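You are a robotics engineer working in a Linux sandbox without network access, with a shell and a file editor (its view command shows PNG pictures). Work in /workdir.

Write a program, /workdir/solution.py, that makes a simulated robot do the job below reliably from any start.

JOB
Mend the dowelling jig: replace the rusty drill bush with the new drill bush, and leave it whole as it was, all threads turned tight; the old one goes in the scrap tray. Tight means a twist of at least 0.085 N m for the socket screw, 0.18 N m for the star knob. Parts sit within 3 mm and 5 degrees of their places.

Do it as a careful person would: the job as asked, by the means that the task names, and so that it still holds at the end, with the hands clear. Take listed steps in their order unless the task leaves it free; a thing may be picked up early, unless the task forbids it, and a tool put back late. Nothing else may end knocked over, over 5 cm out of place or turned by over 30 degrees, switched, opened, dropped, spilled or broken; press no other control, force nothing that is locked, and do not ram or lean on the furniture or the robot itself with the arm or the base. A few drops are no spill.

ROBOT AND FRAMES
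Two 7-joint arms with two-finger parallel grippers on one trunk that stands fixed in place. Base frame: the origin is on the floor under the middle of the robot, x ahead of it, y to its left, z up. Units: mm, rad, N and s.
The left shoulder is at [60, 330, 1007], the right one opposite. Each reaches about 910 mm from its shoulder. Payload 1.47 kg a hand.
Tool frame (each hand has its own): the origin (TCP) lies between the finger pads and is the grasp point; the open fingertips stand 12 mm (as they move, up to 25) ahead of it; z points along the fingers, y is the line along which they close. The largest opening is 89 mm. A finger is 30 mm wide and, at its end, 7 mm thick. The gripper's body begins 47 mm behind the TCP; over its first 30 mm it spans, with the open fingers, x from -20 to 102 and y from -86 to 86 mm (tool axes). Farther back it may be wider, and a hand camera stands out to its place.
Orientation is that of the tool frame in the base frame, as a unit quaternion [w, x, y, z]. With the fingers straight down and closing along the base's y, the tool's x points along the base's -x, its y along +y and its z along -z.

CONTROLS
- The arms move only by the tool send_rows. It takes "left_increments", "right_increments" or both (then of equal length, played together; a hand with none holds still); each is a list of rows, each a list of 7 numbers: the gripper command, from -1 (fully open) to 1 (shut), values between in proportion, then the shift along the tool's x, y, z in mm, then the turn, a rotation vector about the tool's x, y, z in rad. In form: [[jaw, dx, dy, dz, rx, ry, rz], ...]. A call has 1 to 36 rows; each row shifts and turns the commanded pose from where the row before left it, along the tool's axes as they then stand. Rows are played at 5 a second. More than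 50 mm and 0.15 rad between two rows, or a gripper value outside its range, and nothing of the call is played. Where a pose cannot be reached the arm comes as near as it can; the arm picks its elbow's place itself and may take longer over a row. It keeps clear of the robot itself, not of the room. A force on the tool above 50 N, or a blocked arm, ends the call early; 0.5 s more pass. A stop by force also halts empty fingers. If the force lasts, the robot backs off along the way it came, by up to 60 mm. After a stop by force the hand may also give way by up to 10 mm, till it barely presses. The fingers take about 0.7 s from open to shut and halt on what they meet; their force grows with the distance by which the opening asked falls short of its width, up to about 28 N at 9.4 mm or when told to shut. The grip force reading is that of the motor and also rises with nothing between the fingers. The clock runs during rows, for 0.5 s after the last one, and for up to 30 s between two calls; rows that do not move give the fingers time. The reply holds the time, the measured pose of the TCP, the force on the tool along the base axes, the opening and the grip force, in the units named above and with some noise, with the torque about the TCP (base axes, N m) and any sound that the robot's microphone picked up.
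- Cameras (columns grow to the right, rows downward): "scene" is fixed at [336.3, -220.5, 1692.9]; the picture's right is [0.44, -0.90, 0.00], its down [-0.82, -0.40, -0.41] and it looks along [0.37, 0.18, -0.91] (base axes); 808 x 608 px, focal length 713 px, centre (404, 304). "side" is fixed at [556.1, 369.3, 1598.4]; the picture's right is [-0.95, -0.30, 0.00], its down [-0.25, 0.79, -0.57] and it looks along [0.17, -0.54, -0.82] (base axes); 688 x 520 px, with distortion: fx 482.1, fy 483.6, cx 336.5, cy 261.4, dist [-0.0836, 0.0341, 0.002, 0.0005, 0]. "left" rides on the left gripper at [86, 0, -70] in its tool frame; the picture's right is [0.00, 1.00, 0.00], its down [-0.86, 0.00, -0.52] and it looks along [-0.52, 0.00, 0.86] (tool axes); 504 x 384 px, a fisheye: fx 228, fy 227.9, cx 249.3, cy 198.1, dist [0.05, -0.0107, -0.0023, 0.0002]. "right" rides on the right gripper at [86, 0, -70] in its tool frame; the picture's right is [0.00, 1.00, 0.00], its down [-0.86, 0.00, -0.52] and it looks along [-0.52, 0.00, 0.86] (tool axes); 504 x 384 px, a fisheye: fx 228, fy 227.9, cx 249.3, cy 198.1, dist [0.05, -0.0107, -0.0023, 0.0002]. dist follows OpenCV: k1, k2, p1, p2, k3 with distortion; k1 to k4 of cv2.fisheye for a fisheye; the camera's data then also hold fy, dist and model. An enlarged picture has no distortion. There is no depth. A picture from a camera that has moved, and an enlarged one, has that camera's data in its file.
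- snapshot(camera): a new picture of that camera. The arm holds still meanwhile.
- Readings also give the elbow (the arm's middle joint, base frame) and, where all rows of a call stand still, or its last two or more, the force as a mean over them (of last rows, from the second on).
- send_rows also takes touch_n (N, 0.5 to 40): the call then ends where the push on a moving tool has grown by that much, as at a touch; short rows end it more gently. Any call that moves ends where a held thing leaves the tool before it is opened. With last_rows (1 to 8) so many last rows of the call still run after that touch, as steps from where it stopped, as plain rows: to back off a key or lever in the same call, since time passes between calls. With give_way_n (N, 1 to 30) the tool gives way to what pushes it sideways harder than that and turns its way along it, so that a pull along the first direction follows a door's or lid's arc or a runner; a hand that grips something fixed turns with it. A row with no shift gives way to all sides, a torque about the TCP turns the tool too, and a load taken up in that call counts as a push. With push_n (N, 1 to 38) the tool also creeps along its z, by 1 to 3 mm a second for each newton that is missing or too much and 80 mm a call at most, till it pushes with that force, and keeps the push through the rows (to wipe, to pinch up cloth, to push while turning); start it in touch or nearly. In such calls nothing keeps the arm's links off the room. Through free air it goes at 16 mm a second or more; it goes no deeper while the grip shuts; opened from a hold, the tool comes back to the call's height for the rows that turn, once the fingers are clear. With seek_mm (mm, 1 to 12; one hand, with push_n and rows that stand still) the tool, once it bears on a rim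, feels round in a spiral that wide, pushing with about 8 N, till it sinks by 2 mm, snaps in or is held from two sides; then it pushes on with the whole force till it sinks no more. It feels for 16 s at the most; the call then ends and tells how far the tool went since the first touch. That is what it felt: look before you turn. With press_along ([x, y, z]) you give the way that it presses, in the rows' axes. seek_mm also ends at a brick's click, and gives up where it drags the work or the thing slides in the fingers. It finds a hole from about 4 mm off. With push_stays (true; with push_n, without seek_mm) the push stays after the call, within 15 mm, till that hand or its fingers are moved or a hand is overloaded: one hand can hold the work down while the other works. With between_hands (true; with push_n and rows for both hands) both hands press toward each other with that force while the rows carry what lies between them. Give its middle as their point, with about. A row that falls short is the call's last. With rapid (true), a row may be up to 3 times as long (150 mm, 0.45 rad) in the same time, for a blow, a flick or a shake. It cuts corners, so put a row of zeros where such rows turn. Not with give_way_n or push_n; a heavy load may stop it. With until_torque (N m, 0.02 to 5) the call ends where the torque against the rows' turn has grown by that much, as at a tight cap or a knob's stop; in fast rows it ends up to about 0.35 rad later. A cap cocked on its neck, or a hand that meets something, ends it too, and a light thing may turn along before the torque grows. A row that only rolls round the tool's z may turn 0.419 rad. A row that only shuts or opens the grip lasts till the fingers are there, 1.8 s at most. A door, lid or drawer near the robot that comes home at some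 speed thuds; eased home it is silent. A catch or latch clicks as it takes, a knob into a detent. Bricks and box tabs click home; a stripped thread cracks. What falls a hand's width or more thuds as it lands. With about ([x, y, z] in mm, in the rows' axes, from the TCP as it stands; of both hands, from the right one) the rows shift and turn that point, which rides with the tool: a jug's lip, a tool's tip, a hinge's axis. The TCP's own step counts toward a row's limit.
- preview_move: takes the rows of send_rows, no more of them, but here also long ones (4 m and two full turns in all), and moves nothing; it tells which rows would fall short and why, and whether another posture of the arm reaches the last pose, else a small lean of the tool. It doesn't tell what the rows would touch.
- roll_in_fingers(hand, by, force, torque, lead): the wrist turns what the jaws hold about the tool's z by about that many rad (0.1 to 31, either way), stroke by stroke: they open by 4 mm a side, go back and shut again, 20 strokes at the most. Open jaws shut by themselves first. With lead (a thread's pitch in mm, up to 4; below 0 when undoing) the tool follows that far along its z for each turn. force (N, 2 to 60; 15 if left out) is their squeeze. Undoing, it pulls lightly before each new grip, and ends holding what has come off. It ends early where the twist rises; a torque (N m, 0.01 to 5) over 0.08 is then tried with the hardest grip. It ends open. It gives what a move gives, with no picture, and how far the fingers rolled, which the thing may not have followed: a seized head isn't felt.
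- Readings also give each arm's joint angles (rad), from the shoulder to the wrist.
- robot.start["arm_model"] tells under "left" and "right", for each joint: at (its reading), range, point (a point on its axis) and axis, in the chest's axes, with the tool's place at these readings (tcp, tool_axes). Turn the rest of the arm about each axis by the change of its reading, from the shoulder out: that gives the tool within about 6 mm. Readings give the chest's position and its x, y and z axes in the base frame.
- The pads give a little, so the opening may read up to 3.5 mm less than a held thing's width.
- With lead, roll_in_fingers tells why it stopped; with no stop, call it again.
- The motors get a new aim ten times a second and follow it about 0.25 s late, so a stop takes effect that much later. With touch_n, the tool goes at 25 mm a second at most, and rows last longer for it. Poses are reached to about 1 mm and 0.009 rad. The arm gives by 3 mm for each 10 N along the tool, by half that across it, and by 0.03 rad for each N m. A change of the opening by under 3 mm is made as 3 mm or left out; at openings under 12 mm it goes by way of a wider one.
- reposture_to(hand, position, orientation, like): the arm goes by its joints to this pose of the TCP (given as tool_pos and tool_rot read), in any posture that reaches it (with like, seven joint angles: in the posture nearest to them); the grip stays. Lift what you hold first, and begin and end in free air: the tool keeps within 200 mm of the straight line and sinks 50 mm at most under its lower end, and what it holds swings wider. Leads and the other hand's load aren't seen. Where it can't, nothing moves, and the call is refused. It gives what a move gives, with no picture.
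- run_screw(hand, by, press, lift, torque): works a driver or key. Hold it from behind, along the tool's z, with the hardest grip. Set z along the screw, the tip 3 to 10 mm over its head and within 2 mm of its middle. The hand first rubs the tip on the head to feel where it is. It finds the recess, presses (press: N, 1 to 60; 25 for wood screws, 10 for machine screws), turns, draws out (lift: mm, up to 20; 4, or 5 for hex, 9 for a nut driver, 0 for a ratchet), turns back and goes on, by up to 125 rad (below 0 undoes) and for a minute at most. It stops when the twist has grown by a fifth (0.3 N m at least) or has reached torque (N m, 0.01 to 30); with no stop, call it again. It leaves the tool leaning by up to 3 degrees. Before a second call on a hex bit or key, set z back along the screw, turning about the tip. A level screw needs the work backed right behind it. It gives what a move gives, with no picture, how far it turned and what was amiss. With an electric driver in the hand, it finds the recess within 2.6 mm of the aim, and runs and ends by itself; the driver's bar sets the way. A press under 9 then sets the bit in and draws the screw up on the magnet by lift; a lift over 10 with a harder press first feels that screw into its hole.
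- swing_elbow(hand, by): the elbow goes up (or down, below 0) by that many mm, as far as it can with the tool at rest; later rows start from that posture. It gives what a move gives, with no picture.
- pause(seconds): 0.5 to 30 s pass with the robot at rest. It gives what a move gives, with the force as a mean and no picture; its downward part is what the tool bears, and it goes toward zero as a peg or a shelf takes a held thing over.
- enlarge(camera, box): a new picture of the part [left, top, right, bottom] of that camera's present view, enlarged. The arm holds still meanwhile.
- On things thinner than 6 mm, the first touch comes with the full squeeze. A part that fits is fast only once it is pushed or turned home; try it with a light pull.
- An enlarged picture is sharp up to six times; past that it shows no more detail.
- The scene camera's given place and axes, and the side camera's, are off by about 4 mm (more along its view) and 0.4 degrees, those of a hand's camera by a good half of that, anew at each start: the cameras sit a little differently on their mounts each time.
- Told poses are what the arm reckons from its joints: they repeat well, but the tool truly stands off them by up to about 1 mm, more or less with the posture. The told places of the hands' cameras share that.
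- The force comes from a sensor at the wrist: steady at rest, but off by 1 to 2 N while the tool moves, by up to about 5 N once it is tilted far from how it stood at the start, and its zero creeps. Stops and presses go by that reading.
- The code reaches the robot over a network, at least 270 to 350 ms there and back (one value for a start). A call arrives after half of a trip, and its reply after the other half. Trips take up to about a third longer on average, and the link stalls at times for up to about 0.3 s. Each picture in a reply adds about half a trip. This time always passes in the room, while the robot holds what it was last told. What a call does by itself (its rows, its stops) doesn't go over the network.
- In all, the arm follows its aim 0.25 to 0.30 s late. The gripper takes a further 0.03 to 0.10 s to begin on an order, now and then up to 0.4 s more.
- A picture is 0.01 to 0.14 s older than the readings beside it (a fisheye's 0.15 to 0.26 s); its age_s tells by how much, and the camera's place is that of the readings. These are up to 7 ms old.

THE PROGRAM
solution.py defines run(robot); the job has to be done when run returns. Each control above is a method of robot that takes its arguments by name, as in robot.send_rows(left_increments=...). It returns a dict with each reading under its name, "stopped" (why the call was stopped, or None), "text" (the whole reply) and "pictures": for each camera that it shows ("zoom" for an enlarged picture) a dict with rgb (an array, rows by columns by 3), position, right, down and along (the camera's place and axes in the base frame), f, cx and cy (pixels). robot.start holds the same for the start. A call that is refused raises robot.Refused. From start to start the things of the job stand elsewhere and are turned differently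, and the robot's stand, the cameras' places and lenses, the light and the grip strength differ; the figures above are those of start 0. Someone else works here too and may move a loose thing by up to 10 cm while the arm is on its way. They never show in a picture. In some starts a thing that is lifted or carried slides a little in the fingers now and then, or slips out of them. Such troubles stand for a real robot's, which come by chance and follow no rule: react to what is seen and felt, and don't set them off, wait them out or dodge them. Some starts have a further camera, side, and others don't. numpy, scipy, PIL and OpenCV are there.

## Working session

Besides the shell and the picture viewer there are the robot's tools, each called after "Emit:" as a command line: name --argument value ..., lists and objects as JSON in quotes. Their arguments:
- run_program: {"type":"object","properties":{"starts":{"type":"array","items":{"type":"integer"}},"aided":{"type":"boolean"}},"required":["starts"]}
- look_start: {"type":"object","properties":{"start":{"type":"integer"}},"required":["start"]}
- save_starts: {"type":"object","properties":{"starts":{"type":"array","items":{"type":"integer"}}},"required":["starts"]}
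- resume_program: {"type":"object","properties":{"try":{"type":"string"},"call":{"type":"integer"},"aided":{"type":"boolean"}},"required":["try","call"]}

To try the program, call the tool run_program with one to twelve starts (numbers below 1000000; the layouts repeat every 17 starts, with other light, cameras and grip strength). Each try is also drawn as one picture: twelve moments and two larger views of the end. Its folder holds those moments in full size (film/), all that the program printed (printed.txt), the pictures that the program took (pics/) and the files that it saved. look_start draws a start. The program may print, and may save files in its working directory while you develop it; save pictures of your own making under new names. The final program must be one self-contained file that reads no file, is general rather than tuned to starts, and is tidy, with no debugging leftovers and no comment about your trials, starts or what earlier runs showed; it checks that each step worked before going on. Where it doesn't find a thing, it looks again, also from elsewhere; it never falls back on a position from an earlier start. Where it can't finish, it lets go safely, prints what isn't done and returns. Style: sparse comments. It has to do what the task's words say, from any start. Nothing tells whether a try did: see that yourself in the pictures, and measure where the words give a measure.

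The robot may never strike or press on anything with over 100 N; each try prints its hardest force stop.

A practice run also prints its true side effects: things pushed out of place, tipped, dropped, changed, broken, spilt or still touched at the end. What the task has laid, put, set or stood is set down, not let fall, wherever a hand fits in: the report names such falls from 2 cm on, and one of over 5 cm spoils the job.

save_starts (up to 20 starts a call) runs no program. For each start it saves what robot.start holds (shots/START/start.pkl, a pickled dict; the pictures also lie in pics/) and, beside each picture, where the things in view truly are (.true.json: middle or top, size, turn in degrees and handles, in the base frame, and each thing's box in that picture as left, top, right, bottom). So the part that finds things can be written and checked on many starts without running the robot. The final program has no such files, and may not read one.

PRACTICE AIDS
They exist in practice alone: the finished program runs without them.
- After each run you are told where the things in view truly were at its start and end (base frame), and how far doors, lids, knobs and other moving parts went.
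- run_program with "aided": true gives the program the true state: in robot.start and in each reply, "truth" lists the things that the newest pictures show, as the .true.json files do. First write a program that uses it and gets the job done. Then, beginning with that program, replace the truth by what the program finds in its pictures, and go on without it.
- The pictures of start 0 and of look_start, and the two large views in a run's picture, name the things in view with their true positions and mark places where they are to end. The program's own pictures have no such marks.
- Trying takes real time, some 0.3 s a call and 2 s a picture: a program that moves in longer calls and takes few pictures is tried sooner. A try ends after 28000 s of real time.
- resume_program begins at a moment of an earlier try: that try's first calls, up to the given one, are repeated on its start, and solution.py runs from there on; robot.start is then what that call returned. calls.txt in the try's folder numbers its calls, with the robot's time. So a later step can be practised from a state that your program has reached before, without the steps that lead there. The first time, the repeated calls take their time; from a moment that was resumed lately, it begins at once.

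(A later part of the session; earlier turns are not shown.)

```bash
cd /workdir; cat src/c_world.py src/d_arm.py
```

```text
# ---------------------------------------------------------------- things

def is_blue(r, g, b):
    return (b > 1.5 * r + 8) & (b > 1.1 * g)


def is_red(r, g, b):
    return (r > 1.45 * g + 8) & (r > 1.45 * b)


def is_painted(r, g, b):
    return is_blue(r, g, b) | is_red(r, g, b)


def is_brown(r, g, b):
    return (r > 1.2 * g + 4) & (r > 1.3 * b + 4)


def is_yellow(r, g, b):
    return (g > 1.9 * b + 10) & (r > 0.9 * g) & (r < 1.35 * g)


class Grip:
    """Pads close on a part at a point; the hand's x axis takes one of the headings."""

    def __init__(self, point, width, depth, headings, gap=12, roll=0.0):
        self.point, self.width, self.depth = np.array(point, float), width, depth
        self.base = frame(point, roll=roll)
        self.headings, self.opening = headings, min(width + gap, 89)

    def tool(self, heading, lean=0.0, depth=None, aside=0.0):
        """The tool's pose in the part's frame."""
        ahead = tip_ahead(self.width) - (self.depth if depth is None else depth)
        return self.base @ frame(yaw=heading, roll=PI) @ frame(pitch=lean) @ frame((aside, 0, -ahead))

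    def spans(self, shape, tool):
        """Whether nothing wider than the grip comes between the pads."""
        x, y, z = carry(inv(tool), shape.skin).T
        return (abs(y[(abs(x) < 16) & (z < tip_ahead(self.width) + 1)]) < self.width / 2 + 1).all()


class Part:
    """A thing whose pose is kept in its parent's frame: another part, a hand, or none."""

    def __init__(self, name, shape, period=0.0, colour=None, grips=(), travel=0.0, rests=(0,), props=()):
        self.name, self.shape, self.period, self.colour, self.grips = name, shape, period, colour, grips
        self.travel = travel                                        # how far it slides into or out of its seat
        self.rests = [frame(roll=roll) for roll in rests]           # how it can lie on a level floor
        self.props = [frame(pitch=p, roll=r) for p, r in props]     # how it may lean on something
        self.middle = (shape.skin.min(0) + shape.skin.max(0)) / 2
        self.parent, self.offset, self.seat = None, None, None
        self.lost = self.undone = False

    @property
    def pose(self):
        return self.offset if self.parent is None else self.parent.pose @ self.offset

    @pose.setter
    def pose(self, T):
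        self.offset = T if self.parent is None else inv(self.parent.pose) @ T

    def attach(self, parent, T=None):
        T = self.pose if T is None else T
        self.parent = parent
        self.pose = T

    @property
    def seated(self):
        return self.seat is not None and self.parent is self.seat[0]

    def at_home(self, short=0.0):
        """Whether it lies straight in its seat, and no more than so much short of the bottom."""
        if not self.seated:
            return False
        off = inv(self.seat[1]) @ self.offset
        proud = (carry(off, self.shape.skin) - self.shape.skin)[:, 2].max()
        return proud < short + 4 and (self.period < 2 or abs(wrap(yaw_of(off), self.period)) < 0.2)

    def caught(self):
        """Whether it stands anywhere along the way into its seat."""
        if self.seat is None:
            return False
        off = inv(self.seat[0].pose @ self.seat[1]) @ self.pose
        ends = carry(off, [(0, 0, 0), (0, 0, self.travel - off[2, 3])])
        return -4 < off[2, 3] < self.travel + 2 and tilt_of(off) < 0.35 and norm(ends[:, :2], axis=1).min() < 3.5

    def rides_on(self, other):
        return self is other or (isinstance(self.parent, Part) and self.parent.rides_on(other))

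    def resting(self, rest, xy, yaw, floor):
        """The pose that lies in this rest on a level floor, its middle over xy."""
        T = frame(yaw=yaw) @ rest
        return frame((*(xy - carry(T, self.middle)[:2]), floor - carry(T, self.shape.skin)[:, 2].min())) @ T

    def postures(self, step, floors, bottom=None):
        """(rest, yaw, floor) for all the ways to lie on the floors, or to lean with one end on a bottom."""
        propped = product(self.props, [bottom], [1.5 * step]) if bottom else ()
        for rest, floor, step in [*product(self.rests, floors, [step]), *propped]:
            period = self.period if abs(rest[2, 2]) > 0.999 else 2 * PI
            for yaw in spread(0, period, step)[:-1] if period else [0]:
                yield rest, yaw, floor


class Plate(Part):
    """Undone screws hang in the plate, or stand on whatever is under it."""
    screws = ()

    def attach(self, parent, T=None):
        super().attach(parent, T)
        for screw in self.screws:
            if screw.seated and screw.undone:
                screw.offset = raised(screw.seat[1], THREAD if self.seated else 10 * (parent is None))


class Relief:
    """The height of whatever stands on the bench, in 1 mm cells."""
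    CORNER, CELLS = np.array([300, -900]), (900, 1800)

    def __init__(self, shapes, bench):
        self.height, self.grown = np.full(self.CELLS, bench, np.float32), {}
        solids = [corners for shape in shapes for _, corners, _, _ in shape.solids]
        for corners in sorted(solids, key=lambda c: c[:, 2].max()):
            hull = cv2.convexHull(np.rint(16 * (corners[:, :2] - self.CORNER)[:, ::-1]).astype(np.int32))
            cv2.fillConvexPoly(self.height, hull, float(corners[:, 2].max()), cv2.LINE_8, 4)

    def cells(self, points):
        return tuple(np.clip(np.rint(points[..., :2] - self.CORNER), 0, np.subtract(self.CELLS, 1)).astype(int).T)

    def under(self, points, margin=0):
        if margin not in self.grown:
            disc = cv2.getStructuringElement(cv2.MORPH_ELLIPSE, (2 * margin + 1,) * 2)
            self.grown[margin] = cv2.dilate(self.height, disc)
        return self.grown[margin][self.cells(points)]

    def clearance(self, points, T, margin):
        points = carry(T, points)
        return (points[:, 2] - self.under(points, margin)).min()

    def buried(self, points, floor):
        """The share of the points that lie within things higher than a floor."""
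        under = self.under(points)
        return ((under > floor) & (points[:, 2] < under - 3)).mean()

    def room(self, floor):
        """For each cell, the signed distance to the nearest thing; the floor's own edge may come nearer."""
        free = self.height < floor + 2
        outside, inside, edge = (cv2.distanceTransform(cells.astype(np.uint8), cv2.DIST_L2, 5)
                                 for cells in (free, ~free, self.height > floor - 2))
        return np.minimum(outside - inside, np.where(edge > 6, edge + 14, edge - 7))


# ---------------------------------------------------------------- the arms

class Trouble(Exception):
    """A step did not work; it may be tried again."""


class Stuck(Trouble):
    """A part would not come out."""


class Cramped(Trouble):
    """No grasp fits a part where it lies."""

    def __init__(self, part):
        super().__init__(f'there is no way to take the {part.name}')
        self.part = part


class Link:
    """The robot, and its newest readings."""

    def __init__(self, robot):
        self.robot, self.readings = robot, robot.start

    def call(self, control, **arguments):
        try:
            reply = getattr(self.robot, control)(**arguments)
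        except self.robot.Refused as why:
            raise Trouble(f'{control} was refused: {why}')
        if 'left_tool_pos' in reply:
            self.readings = reply
        return reply

    def enlarge(self, camera, whole, points):
        """An enlarged picture that holds the points; whole is a plain picture with the camera's data."""
        pixels = pixels_of(whole, points)
        size = np.array(whole['rgb'].shape[1::-1])
        half = np.minimum(max(np.ptp(pixels, axis=0).max() / 2, size[0] / 20), size / 2)
        middle = np.clip((pixels.min(0) + pixels.max(0)) / 2, half, size - half)
        box = [int(v) for v in (*(middle - half), *(middle + half))]
        return self.call('enlarge', camera=camera, box=box)['pictures']['zoom']


class Arm:
    WRIST, CRANK, LENGTH = 247, 76, 648     # TCP to wrist, the wrist's offset, wrist to shoulder at most
    ROLL = 2.8                              # usable travel of the last joint, either way

    def __init__(self, link, name):
        self.link, self.name, self.side = link, name, 1 if name == 'right' else -1
        start = link.readings
        self.shoulder = np.add(start['chest position'], start['arm_model'][name]['point'][0])
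        self.whole = start['pictures'][name]
        self.sag, self.mend, self.sighted = 0.0, np.eye(4), False
        self.sightings, self.steady = [], (None, None)
        self.mount, self.bias = inv(self.told) @ camera_pose(self.whole), np.zeros(3)
        self.jaw = 1 - 2 * self.width / 89
        self.held = self.held_grip = self.held_width = None
        self.idle = self.force

    def read(self, what):
        return self.link.readings[f'{self.name}_{what}']

    @property
    def told(self):
        T = frame(self.read('tool_pos'))
        T[:3, :3] = Rotation.from_quat(np.roll(self.read('tool_rot'), -1)).as_matrix()
        return T

    @property
    def pose(self):
        """The tool's pose; a picture tells it more finely than a reading does."""
        readings, T = self.steady
        return raised(T if readings is self.link.readings else self.told, self.sag)

    @property
    def width(self):
        return self.read('gripper_width')

    @property
    def force(self):
        return np.array(self.link.readings.get(f'{self.name}_mean force', self.read('wrist_force')))

    @property
    def torque(self):
        return np.array(self.read('torque'))

    @property
    def turn(self):
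        return self.roll(self.pose)

    def outward(self, pos, z):
        way = (pos - self.WRIST * z - self.shoulder) * [1, 1, 0]
        return unit(way - (way @ z) * z)

    def spare(self, T):
        """How much farther the arm could stretch at a pose."""
        pos, z = T[:3, 3], T[:3, 2]
        return self.LENGTH - norm(pos - self.WRIST * z - self.CRANK * self.outward(pos, z) - self.shoulder)

    def strain(self, T):
        return 0.05 * max(40 - self.spare(T), 0)

    def roll(self, T):
        """The turn of the hand from camera outward: about what the last joint has to give."""
        out = self.outward(T[:3, 3], T[:3, 2])
        return np.arctan2(-out @ T[:3, 1], out @ T[:3, 0])

    def posed(self, pos, roll=0.0, z=-UP):
        out = self.outward(np.asarray(pos, float), z)
        return axes(out, np.cross(z, out), z, pos) @ frame(yaw=roll)

    def reaches(self, T, rise=0.0):
        return abs(self.roll(T)) < 2.6 and 10 < min(self.spare(T), self.spare(raised(T, rise))) < 290

    def between(self, start, goal, step, turn):
        """Poses from start to goal; the hand rolls the way that the last joint can go."""
        first, last = self.roll(start), self.roll(goal)
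        if abs(first) > 2:
            joint = self.side * self.read('joint angles')[6]
            first = joint + wrap(first - joint)
        if abs(last) > 2.7:
            last = first + wrap(last - first)
        swing = abs(last - first) + 1.1 * norm(goal[:3, 2] - start[:3, 2]) + apart(start, goal) / 450
        n = int(max(apart(start, goal) / step, swing / turn)) + 1
        mixed = (start + (goal - start) * i / n for i in range(1, n + 1))
        return [self.posed(T[:3, 3], first + (last - first) * (i + 1) / n, unit(T[:3, 2]))
                for i, T in enumerate(mixed)]

    def rows_through(self, poses, start=None):
        rows, here = [], self.pose if start is None else start
        for T in poses:
            step = inv(here) @ T
            n = int(max(norm(step[:3, 3]) / 48, norm(rotvec(step)) / 0.148)) + 1
            part = twist([0, 0, 0], rotvec(step) / n, np.zeros(3))[:3, :3]
            shift = step[:3, 3] / n
            for _ in range(n):
                rows.append([self.jaw, *shift, *rotvec(step) / n])
                shift = part.T @ shift
            here = T
        return rows

    def rest_rows(self, n=1):
        return [[self.jaw, 0, 0, 0, 0, 0, 0]] * n

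    def shift_rows(self, shift, n=1):
        return [[self.jaw, *(self.pose[:3, :3].T @ shift / n), 0, 0, 0]] * n

    def roll_rows(self, angle, about, ahead=0.0, most=0.4, axis=UP):
        """Rows that roll the hand about an axis through a point of the tool."""
        n = int(max(abs(angle) / most, np.hypot(angle * norm(np.cross(about, axis)), ahead) / 1.85)) + 1
        turn = axis * angle / n
        return [[self.jaw, *twist(axis * ahead / n, turn, about)[:3, 3], *turn]] * n

    def send(self, rows, **options):
        """Play rows; gives why they were stopped, if they were."""
        stopped = None
        for i in range(0, len(rows), 36):
            options[f'{self.name}_increments'] = np.array(rows[i:i + 36], float).tolist()
            stopped = self.link.call('send_rows', **options)['stopped']
            if stopped:
                break
        self.check_hold(stopped)
        return stopped

    def check_hold(self, stopped):
        part = self.held
        if part and ('left the tool' in (stopped or '') or self.width < self.held_width - 4):
            self.forget()
            part.lost = True
            raise Trouble(f'the {part.name} left the fingers')

    def arrive(self, stopped, goal):
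        if stopped or apart(self.pose, goal) > 8 or norm(rotvec(inv(self.pose) @ goal)) > 0.06:
            raise Trouble(f'the {self.name} arm did not get there ({stopped})')

    def follow(self, poses):
        self.arrive(self.send(self.rows_through(poses)), poses[-1])

    def move(self, goal, step=30.0):
        self.follow(self.between(self.pose, goal, step, 0.14))

    def feel(self, goal, step=2.0, force=4.0):
        """Go to a near pose until something is touched; gives the distance that was left."""
        self.send(self.rows_through(self.between(self.pose, goal, step, 0.05)), touch_n=force)
        return self.pose[2, 3] - goal[2, 3]

    def settle(self, goal, point=(0, 0, 0), within=0.5):
        """Correct the pose until a point of the tool stands where the goal has it."""
        for _ in range(3):
            if within < 0.6 and self.steady[0] is not self.link.readings:
                self.picture(carry(self.pose, [point]))
            miss = carry(goal, point) - carry(self.pose, point)
            turn = rotvec(goal @ inv(self.pose))
            if norm(miss[:2]) < within and abs(miss[2]) < 1 and norm(turn) < 0.012:
                return
            miss -= 0.2 * unit(miss)
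            self.follow([twist(miss, turn * (norm(turn) > 0.008), carry(self.pose, point)) @ self.pose])

    def press(self, force=1):
        """Come to push with a force, which then stays."""
        self.send(self.rest_rows(5), push_n=force)

    def set_jaw(self, width):
        self.jaw = float(np.clip(1 - 2 * width / 89, -1, 1))

    def shut(self, part, grip):
        self.jaw = 1.0
        self.send(self.rest_rows())
        if not -3.5 < self.width - grip.width < 4.5:
            raise Trouble(f'the fingers closed to {self.width} mm on the {part.name}')

    def hold(self, part, grip):
        """Take the part to be in the fingers, which have centred it."""
        self.held, self.held_grip, self.held_width = part, grip, self.width
        part.attach(self)
        part.offset = frame((0, -carry(part.offset, grip.point)[1], 0)) @ part.offset

    def forget(self, parent=None):
        if self.held:
            self.held.attach(parent)
        self.held = None

    def release(self, opening, parent=None):
        self.forget(parent)
        self.set_jaw(opening)
        self.send(self.rest_rows())

    def unfold(self, goal):
        """Go to a pose in free air, in the posture with the elbow straight up."""
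        way = goal[:3, 3] - self.shoulder
        like = [self.side * np.arctan2(way[1], way[0]), 0.4, 0, 1.5, 0, 1.2, self.side * self.roll(goal)]
        self.link.call('reposture_to', hand=self.name, position=(goal[:3, 3] - self.sag * UP).tolist(),
                       orientation=np.roll(Rotation.from_matrix(goal[:3, :3]).as_quat(), 1).tolist(),
                       like=[float(q) for q in like])

    def learn_mount(self):
        """Split the camera's told poses into a mount that rides on the tool and a bias that does not."""
        tools, lenses = np.swapaxes(self.sightings, 0, 1)
        A = np.vstack([np.hstack([T[:3, :3], np.eye(3)[:, :2]]) for T in tools])
        *at, dx, dy = np.linalg.lstsq(A, (lenses - tools)[:, :3, 3].ravel(), rcond=None)[0]
        turn = Rotation.from_matrix((inv(tools) @ lenses)[:, :3, :3]).mean().as_rotvec()
        self.mount, self.bias, self.sighted = twist(at, turn, np.zeros(3)), np.array([dx, dy, 0]), True

    def picture(self, points):
        """An enlarged picture from the hand's camera that holds the points."""
        lens = self.pose @ self.mend @ self.mount
        whole = dict(self.whole, **dict(zip(('right', 'down', 'along', 'position'), lens[:3].T)))
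        picture = self.link.enlarge(self.name, whole, points)
        self.sightings.append((self.told, camera_pose(picture)))
        if self.sighted:
            self.learn_mount()
        self.steady = self.link.readings, frame(-self.bias) @ camera_pose(picture) @ inv(self.mount)
        fingers = Shape().add(finger_shape(round(self.width), 0.7), self.pose, False)
        return View(picture, self.pose @ self.mend @ self.mount, fingers)
```

```bash
cd /workdir; cat src/e_bench.py src/b_vision.py
```

```text
# ---------------------------------------------------------------- knowing where things are

MAT, BENCH = 749.0, 740.0
SURE = 0.6          # share of an outline that must be seen to believe a pose
QUARTER = PI / 2


class Bench:
    """The things on the bench, and the looking that keeps their poses true."""

    def __init__(self, robot):
        self.link = Link(robot)
        self.right, self.left = Arm(self.link, 'right'), Arm(self.link, 'left')
        self.fixed = {name: np.eye(4) for name in ('scene', 'side') if name in robot.start['pictures']}
        lengthwise, crosswise, sixfold = (0, PI), (QUARTER, -QUARTER), np.arange(6) * PI / 3
        anyhow = np.arange(72) * PI / 36
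        lying = (0, QUARTER - 0.15, QUARTER + 0.09, PI)
        bush_grips = [Grip((0, 0, 33), 14, 6, anyhow, 7), Grip((0, 0, 36.5), 14, 3.5, anyhow, 8),
                      Grip((0, 0, 22), 20, 6, anyhow, 8), Grip((0, 0, 20), 40, 5, lengthwise, 14, -QUARTER),
                      Grip((0, 0, 7), 14, 5, anyhow[::2], 8)]
        self.board = Part('board', board_shape(), 2 * PI)
        self.holder = Part('screw holder', holder_shape(), PI)
        self.block = Part('key block', block_shape(), PI)
        self.tray = Part('scrap tray', tray_shape(), PI, is_yellow)
        self.key = Part('hex key', key_shape(), PI, is_red,
                        [Grip((0, 0, 102), 20, 19, lengthwise, 20),
                         *(Grip((u, 0, 101.5), 21, 6, lengthwise, 12, roll) for u in (-24, 24) for roll in crosswise),
                         Grip((0, 0, 102), 76, 6, crosswise)], 40,
                        [QUARTER], grid(spread(-1.1, 1.1, 0.37), QUARTER + spread(-0.5, 0.5, 0.25)))
        self.body = Part('jig', body_shape(), 2 * PI, is_painted,
                         [Grip((u, 0, 24), 56, 5, lengthwise, 16) for u in (-42, 42)])
        self.plate = Plate('keeper plate', plate_shape(), 2 * PI, None, [Grip((0, 0, 5), 52, 3, lengthwise)], 33,
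                           props=[*grid((-0.45, -0.22, 0.22, 0.45), [0]), *grid([0], (-0.7, -0.35, 0.35, 0.7))])
        self.bar = Part('stop bar', bar_shape(), PI, is_red,
                        [Grip((0, 0, 8), 18, 0.5, lengthwise, 9), Grip((0, 0, 8), 16, -2, lengthwise, 9, -QUARTER)],
                        23, (0, 0.68, QUARTER), grid((0.3, 0.6), (0, QUARTER)))
        self.knob = Part('star knob', knob_shape(), PI / 3, None,
                         [Grip((0, 0, 15), 28, 7, sixfold, 11), Grip((0, 0, 15), 31, 7, sixfold + PI / 6, 11)], 7,
                         (0, 0.92, QUARTER, PI))
        self.screws = [Part('socket screw', screw_shape(), 0, None,
                            [Grip((6.5 * np.sign(u), 0, 23), 10, 1.4, lengthwise, 5), Grip((0, 0, 23), 10, 1.4, anyhow, 8)],
                            20, (QUARTER - 0.1, PI)) for u, _ in SCREW_SEATS]
        self.bushes = [Part('drill bush', bush_shape(), 0, None, bush_grips, 20, lying) for _ in BUSH_SEATS]
        self.new = Part('new bush', bush_shape(), 0, None, bush_grips, 20, lying)
        self.key.middle, self.plate.screws = self.key.grips[0].point, self.screws
        seats = [(self.key, self.block, frame((0, 0, 5), QUARTER)), (self.plate, self.body, frame((0, 0, 34))),
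                 (self.bar, self.body, frame((*STUD, 44))), (self.knob, self.body, frame((*STUD, 60))),
                 *((screw, self.plate, frame((*at, -10))) for screw, at in zip(self.screws, SCREW_SEATS)),
                 *((bush, self.body, frame((*at, 10))) for bush, at in zip(self.bushes, BUSH_SEATS))]
        for part, *seat in seats:
            part.parent, part.offset = part.seat = seat
        self.fittings = {self.holder: (-70, 250, 0), self.block: (-72, -250, 0), self.tray: (85, -250, 0)}
        self.parts = [self.board, *self.fittings, self.body, self.new] + [part for part, _, _ in seats]

    def root(self, part):
        while isinstance(part.parent, Part) and part is not self.key:
            part = part.parent
        return part

    def known(self, *without):
        return [p for p in self.parts if self.board.offset is not None and not self.root(p).lost
                and not any(p.rides_on(other) for other in without)]

    def figure(self, part):
        """The shape of a part with all that rides on it."""
        def within(p):
            return np.eye(4) if p is part else within(p.parent) @ p.offset
        shape = Shape()
        for p in self.parts:
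            if p.rides_on(part):
                shape.add(p.shape, within(p), outlined=p is part or p is not self.key)
        return shape

    def relief(self, *without, kept=()):
        held = [arm.held for arm in (self.left, self.right) if arm.held]
        things = [(p.shape, p.pose) for p in self.known(*without, *held)]
        things += [(Shape(50).box(200, 440, 0, 260, (345, 0)), self.board.pose), *kept]      # the leaflet's stand
        return Relief([Shape().add(shape, T, False) for shape, T in things], BENCH)

    def zoom(self, camera, points, *subjects):
        """A view from a hand (an Arm) or a fixed camera, with all but its subjects as cover."""
        if isinstance(camera, Arm):
            view = camera.picture(points)
        else:
            picture = self.link.enlarge(camera, self.link.robot.start['pictures'][camera], points)
            view = View(picture, self.fixed[camera] @ camera_pose(picture), Shape())
        for part in self.known(*subjects):
            view.cover.add(part.shape, part.pose, False)
        return view

    @staticmethod
    def around(points, margin):
        return (points[:, None] + margin * grid((-1, 1), (-1, 1), [0])).reshape(-1, 3)

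    def rate(self, view, part, shape, T):
        share = 1.0 if part.colour is None or part is self.body else view.colour_share(shape, T, part.colour)
        return view.score(shape, T) * min(1.0, 0.3 + 10 * share)

    def match(self, view, part, T, radius=8.0, turn=0.12, ways=FLAT):
        """The best (rating, pose) of a part near an expected pose."""
        shape = self.figure(part)
        middle = carry(T, shape.skin.mean(0))
        size = norm(carry(T, shape.skin)[:, :2] - middle[:2], axis=1).max()
        step = max(radius / 9, 0.7)
        turns = [0] if not part.period and tilt_of(T) < 0.3 else spread(-turn, turn, 1.5 * step / size)
        found = view.sweep(shape, [twist([0, 0, 0], a * UP, middle) @ T for a in turns], radius, step)
        poses = [fit([view], shape, F, ways, 1.5 * step + 0.5) for _, F in found[:2]]
        return max(((self.rate(view, part, shape, F), F) for F in poses), key=lambda f: f[0], default=(0, T))

    def scan(self, view, part, centre, radius, propped=False):
        """Likely (rating, pose) of a part lying anyhow within a radius, best first."""
        shape, relief = self.figure(part), self.relief(part, self.key)
        size = np.ptp(shape.skin, axis=0).max()
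        step, cell = np.clip(size / 30, 1.5, 4), max(24, size / 2.5)
        if part.colour:
            mask = part.colour(*view.rgb.astype(float).transpose(2, 0, 1))
        else:
            mask = np.hypot(*(norm(g, axis=2) for g in view.slopes(1))) > 0.07
        mask = mask.astype(np.uint8)
        for _, corners, _, size_of in view.cover.solids:
            if size_of < 100 and part is not self.body and corners[:, 2].max() > MAT + 5:
                hull = cv2.convexHull(np.clip(view.project(corners)[0], -3000, 3000).astype(np.int32))
                cv2.fillConvexPoly(mask, hull, 0)
                cv2.polylines(mask, [hull], True, 0, 5)
        total = cv2.integral(np.pad(mask, 100))
        span, found = spread(-radius, radius, cell), []
        for xy in centre[:2] + grid(span, span):
            floor = min(relief.under(xy), MAT + 44)
            pixel, scale = view.project(np.array([*xy, floor + 15]))
            if not view.inside(pixel):
                continue
            (u, v), r = pixel.astype(int) + 100, min(int(0.7 * cell / scale), 99)
            if (total[v + r, u + r] + total[v - r, u - r] - total[v + r, u - r] - total[v - r, u + r]) * scale < 25:
                continue
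            floors = {floor, min(floor, MAT)} if part is not self.body else {MAT}
            postures = part.postures(3.5 * step / size, floors, propped and MAT)
            poses = [part.resting(rest, xy, yaw, z) for rest, yaw, z in postures]
            found += view.sweep(shape, poses, 0.6 * cell, step)[:4]
        found = [(merit, T) for merit, T in found if relief.buried(carry(T, shape.skin), MAT + 5) < 0.12]
        poses = [fit([view], shape, T, FLAT, 1.5 * step) for _, T in distinct(found, shape, 4)[:24]]
        return distinct([(self.rate(view, part, shape, T), T) for T in poses], shape, 1)

    def locate_board(self):
        """The board's pose, and the fixed camera that shows it."""
        middle, shape = np.array([720, -100, MAT]), board_shape()
        for part, at in self.fittings.items():
            shape.add(part.shape, frame(at))
        for camera in self.fixed:
            view = self.zoom(camera, self.around(middle[None], 420), *self.parts)
            found = view.sweep(shape, [frame(middle, yaw) for yaw in spread(-0.3, 0.3, 0.025)], 240, 6)
            T = fit([view], shape, found[0][1], FLAT, 9)
            if view.score(shape, T) > 0.35:
                return T, camera
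        raise Trouble('the board was not found')

    def place_board(self, T):
        self.board.pose = T
        for part, at in self.fittings.items():
            part.pose = T @ frame(at)

    def follow_board(self):
        """If the board has slid, take all that stands on it to have gone along."""
        old, (new, _) = self.board.pose, self.locate_board()
        if norm(carry(new, self.board.shape.skin) - carry(old, self.board.shape.skin), axis=1).max() > 6:
            for part in self.parts:
                if part.parent is None and (abs(carry(inv(old), part.pose[:3, 3])[:2]) < [155, 320]).all():
                    part.pose = new @ inv(old) @ part.pose

    def survey(self):
        """Find the board and the jig on it."""
        T, camera = self.locate_board()
        self.place_board(T)
        self.body.pose, self.new.pose = T, T @ frame((45, 290, 0))
        self.body.lost = self.new.lost = True
        view = self.zoom(camera, carry(T, self.board.shape.skin), self.body)
        for rating, T in self.scan(view, self.body, T[:3, 3], 340)[:1]:
            if rating > SURE:
                self.body.pose, self.body.lost = T, False


# ---------------------------------------------------------------- seeing

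FREE = np.eye(6)        # ways to move: shift x, y, z, then turn x, y, z
SHIFT, FLAT, LEVEL, STANDING = (FREE[:, ways] for ways in ([0, 1], [0, 1, 5], [0, 1, 2, 5], [0, 1, 3, 4, 5]))


def pixels_of(picture, points):
    """Where points show in a camera's whole, distorted picture."""
    x, y, z = ((points - picture['position']) @ picture[k] for k in ('right', 'down', 'along'))
    r, k = np.hypot(x, y) + 1e-9, picture.get('dist', [0] * 4)
    if picture.get('model') == 'fisheye':
        t = np.arctan2(r, z)
        scale = t * np.polyval([*k[3::-1], 1], t * t) / r
    else:
        z = np.maximum(z, 1.0)
        scale = np.polyval([k[1], k[0], 1], np.minimum(r / z, 1.0) ** 2) / z
    return [picture['cx'], picture['cy']] + picture['f'] * np.column_stack([scale * x, scale * y])


def camera_pose(picture):
    T = axes(*(picture[k] for k in ('right', 'down', 'along', 'position')))
    T[:3, :3] = Rotation.from_matrix(T[:3, :3]).as_matrix()
    return T


class View:
    """An enlarged picture, its camera's pose and what hides parts of it."""

    def __init__(self, picture, pose, cover=None):
        self.rgb, self.pose, self.cover = picture['rgb'], pose, cover
        self.f, self.centre = picture['f'], np.array([picture['cx'], picture['cy']])
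        self.size = np.array(self.rgb.shape[1::-1])
        self.tone = np.log(self.rgb.astype(np.float32) + 25)
        self._slopes, self._maps = {}, {}

    @property
    def eye(self):
        return self.pose[:3, 3]

    def project(self, points):
        local = (points - self.eye) @ self.pose[:3, :3]
        depth = np.maximum(local[..., 2:], 1.0)
        return self.centre + self.f * local[..., :2] / depth, depth[..., 0] / self.f

    def inside(self, pixels):
        return ((pixels > 3) & (pixels < self.size - 4)).all(-1)

    def slopes(self, blur):
        blur = 2 ** (round(2 * np.log2(np.clip(blur, 1, 6))) / 2)
        if blur not in self._slopes:
            smooth = cv2.GaussianBlur(self.tone, (0, 0), blur) * blur / 8
            self._slopes[blur] = [cv2.Sobel(smooth, cv2.CV_32F, *d) for d in ((1, 0), (0, 1))]
        return self._slopes[blur]

    def samples(self, shape, T, most=None):
        """Visible edge points, their pixels and normals, and the mm that a pixel spans there."""
        points, tangents = shape.outline(T, self.eye, self.cover, most)
        pixels, scale = self.project(points)
        way = (self.project(points + 0.1 * tangents)[0] - pixels) * scale[:, None]
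        keep = self.inside(pixels) & (norm(way, axis=1) > 0.02)
        return points[keep], pixels[keep], unit(way[keep]) @ [[0, 1], [-1, 0]], scale[keep]

    def offsets(self, shape, T, reach):
        """For each visible edge point: the way (base frame) and distance to the picture's edge."""
        points, pixels, normals, scale = self.samples(shape, T)
        if len(points) < 8:
            return points, points, scale * 0, scale * 0
        steps = np.linspace(-1, 1, 21)
        span = np.maximum(reach / scale, 2.5)
        probe = (pixels[:, None] + (span[:, None] * steps)[..., None] * normals[:, None]).astype(np.float32)
        gx, gy = (cv2.remap(g, probe, None, cv2.INTER_LINEAR) for g in self.slopes(np.median(span) / 7))
        nx, ny = normals.T[:, :, None, None]
        power = norm(gx * nx + gy * ny, axis=2) - norm(gy * nx - gx * ny, axis=2)
        before, mid, after = power[:, :-2], power[:, 1:-1], power[:, 2:]
        merit = np.sqrt(np.maximum(mid, 0)) * np.exp(-1.2 * steps[1:-1] ** 2) * (mid >= np.maximum(before, after))
        row, best = np.arange(len(points)), merit.argmax(1)
        before, mid, after = before[row, best], mid[row, best], after[row, best]
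        fine = np.clip((after - before) / (2 * (2 * mid - before - after) + 1e-9), -0.5, 0.5)
        distance = (steps[best + 1] + 0.1 * fine) * span * scale
        weight = np.clip((mid - 0.007) / 0.028, 0, 1) * (merit[row, best] > 0)
        ways = np.column_stack([normals, -((pixels - self.centre) * normals).sum(1) / self.f])
        return points, ways @ self.pose[:3, :3].T, distance, weight

    def score(self, shape, T):
        """The share of the visible outline that the picture bears out."""
        slack = 0.35 + self.project(T[:3, 3])[1]
        points, _, distance, weight = self.offsets(shape, T, 2 * slack)
        return (np.sqrt(weight) * (abs(distance) < slack)).sum() / max(len(points), 25, len(shape.edges) / 5)

    def edge_maps(self, slack):
        """Edge strength in eight directions, widened by so many pixels."""
        slack = max(1, int(round(slack)))
        if slack not in self._maps:
            gx, gy = self.slopes(slack / 3)
            maps = []
            for t in np.arange(8) * PI / 8:
                c, s = np.cos(t), np.sin(t)
                power = norm(gx * c + gy * s, axis=2) - 2 * norm(gy * c - gx * s, axis=2)
                power = np.sqrt(np.clip((power - 0.01) / 0.08, 0, 1)).astype(np.float32)
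                power = cv2.dilate(power, np.ones((2 * slack - 1,) * 2, np.uint8))
                maps.append(cv2.GaussianBlur(power, (0, 0), slack / 2))
            self._maps[slack] = np.pad(np.stack(maps)[:, 1:-1, 1:-1], ((0, 0), (1, 1), (1, 1)))
        return self._maps[slack]

    def sweep(self, shape, poses, radius, step):
        """Slide each pose over a level square; give (merit, best pose) for each, best first."""
        span = spread(-radius, radius, step)
        shifts, found = grid(span, span, [0.0]), []
        maps = self.edge_maps(0.7 * step / self.project(poses[0][:3, 3])[1])
        for T in poses:
            points, _, normals, _ = self.samples(shape, T, 220)
            if len(points) < 12:
                continue
            bins = np.rint(np.arctan2(normals[:, 1], normals[:, 0]) * 8 / PI).astype(int) % 8
            pixels = np.clip(np.rint(self.project(points + shifts[:, None])[0]), 0, self.size - 1).astype(int)
            merit = maps[bins, pixels[..., 1], pixels[..., 0]].sum(1) / max(len(points), 25, min(len(shape.edges) / 5, 44))
            found.append((merit.max(), frame(shifts[merit.argmax()]) @ T))
        return sorted(found, key=lambda f: -f[0])

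    def colour_share(self, shape, T, test):
        """The share of the shape's visible area that passes a colour test."""
        points = carry(T, shape.skin + 0.15 * (shape.skin.mean(0) - shape.skin))
        pixels = self.project(points)[0]
        keep = self.inside(pixels)
        if self.cover is not None:
            keep &= ~self.cover.hides(points, self.eye)
        if keep.sum() < 5:
            return 0.0
        u, v = pixels[keep].astype(int).T
        return test(*self.rgb[v, u].T.astype(float)).mean()


def distinct(rated, shape, most):
    """The (rating, pose) pairs, best first, with only so many at one place."""
    kept, middle = [], shape.skin.mean(0)
    for rating, T in sorted(rated, key=lambda f: -f[0]):
        if sum(norm(carry(T, middle) - carry(F, middle)) < 18 for _, F in kept) < most:
            kept.append((rating, T))
    return kept


def robust(distance, weight, reach):
    return np.sqrt(weight) * np.clip(1 - (distance / reach) ** 2, 0, 1)


def fit(views, shape, T, ways=FLAT, reach=2.5, about=None, stiffness=0.3):
    """Move a shape in the given ways until its outline lies on the pictures' edges."""
    for span in np.geomspace(reach, 0.6, 6):
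        centre = T[:3, 3] if about is None else carry(T, about)
        A, b = [np.diag([1, 1, 1, 20, 20, 20]) * stiffness], [np.zeros(6)]
        for view in views:
            points, normals, distance, weight = view.offsets(shape, T, span)
            w = robust(distance, weight, max(span, 2.5 * view.project(centre)[1]))
            A.append(np.hstack([normals, np.cross(points - centre, normals)]) * w[:, None])
            b.append(distance * w)
        step = ways @ np.linalg.lstsq(np.vstack(A) @ ways, np.concatenate(b), rcond=None)[0]
        T = twist(step[:3], step[3:], centre) @ T
    return T


def calibrate(views, tools, shape, poses):
    """From one still shape, found in each of several hand pictures: its pose and the camera seat's error."""
    told = [inv(tool) @ view.pose for view, tool in zip(views, tools)]
    A = np.vstack([np.hstack([np.eye(2), -tool[:2, :2]]) for tool in tools])
    x, y, *shift = np.linalg.lstsq(A, np.concatenate([T[:2, 3] for T in poses]), rcond=None)[0]
    T = frame((x, y, np.mean([T[2, 3] for T in poses])), yaw_of(poses[0]))
    error = np.array([*shift, 0, 0, 0, 0])
    prior = np.diag([0.3, 0.3, 100, 300, 300, 300])
    for span in np.geomspace(2.0, 0.6, 7):
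        A, b = [np.hstack([np.zeros((6, 4)), prior])], [-prior @ error]
        for view, tool, seat in zip(views, tools, told):
            view.pose = tool @ twist(error[:3], error[3:], seat[:3, 3]) @ seat
            points, normals, distance, weight = view.offsets(shape, T, span)
            w, R = robust(distance, weight, max(span, 1.0)), tool[:3, :3]
            thing = np.hstack([normals, np.cross(points - T[:3, 3], normals)]) @ LEVEL
            camera = np.hstack([normals @ R, np.cross(points - view.eye, normals) @ R])
            A.append(np.hstack([thing, -camera]) * w[:, None])
            b.append(distance * w)
        step = np.linalg.lstsq(np.vstack(A), np.concatenate(b), rcond=None)[0]
        T = twist(step[:3], step[3] * UP, T[:3, 3]) @ T
        error += step[4:]
    return T, twist(error[:3], error[3:], told[0][:3, 3])
```

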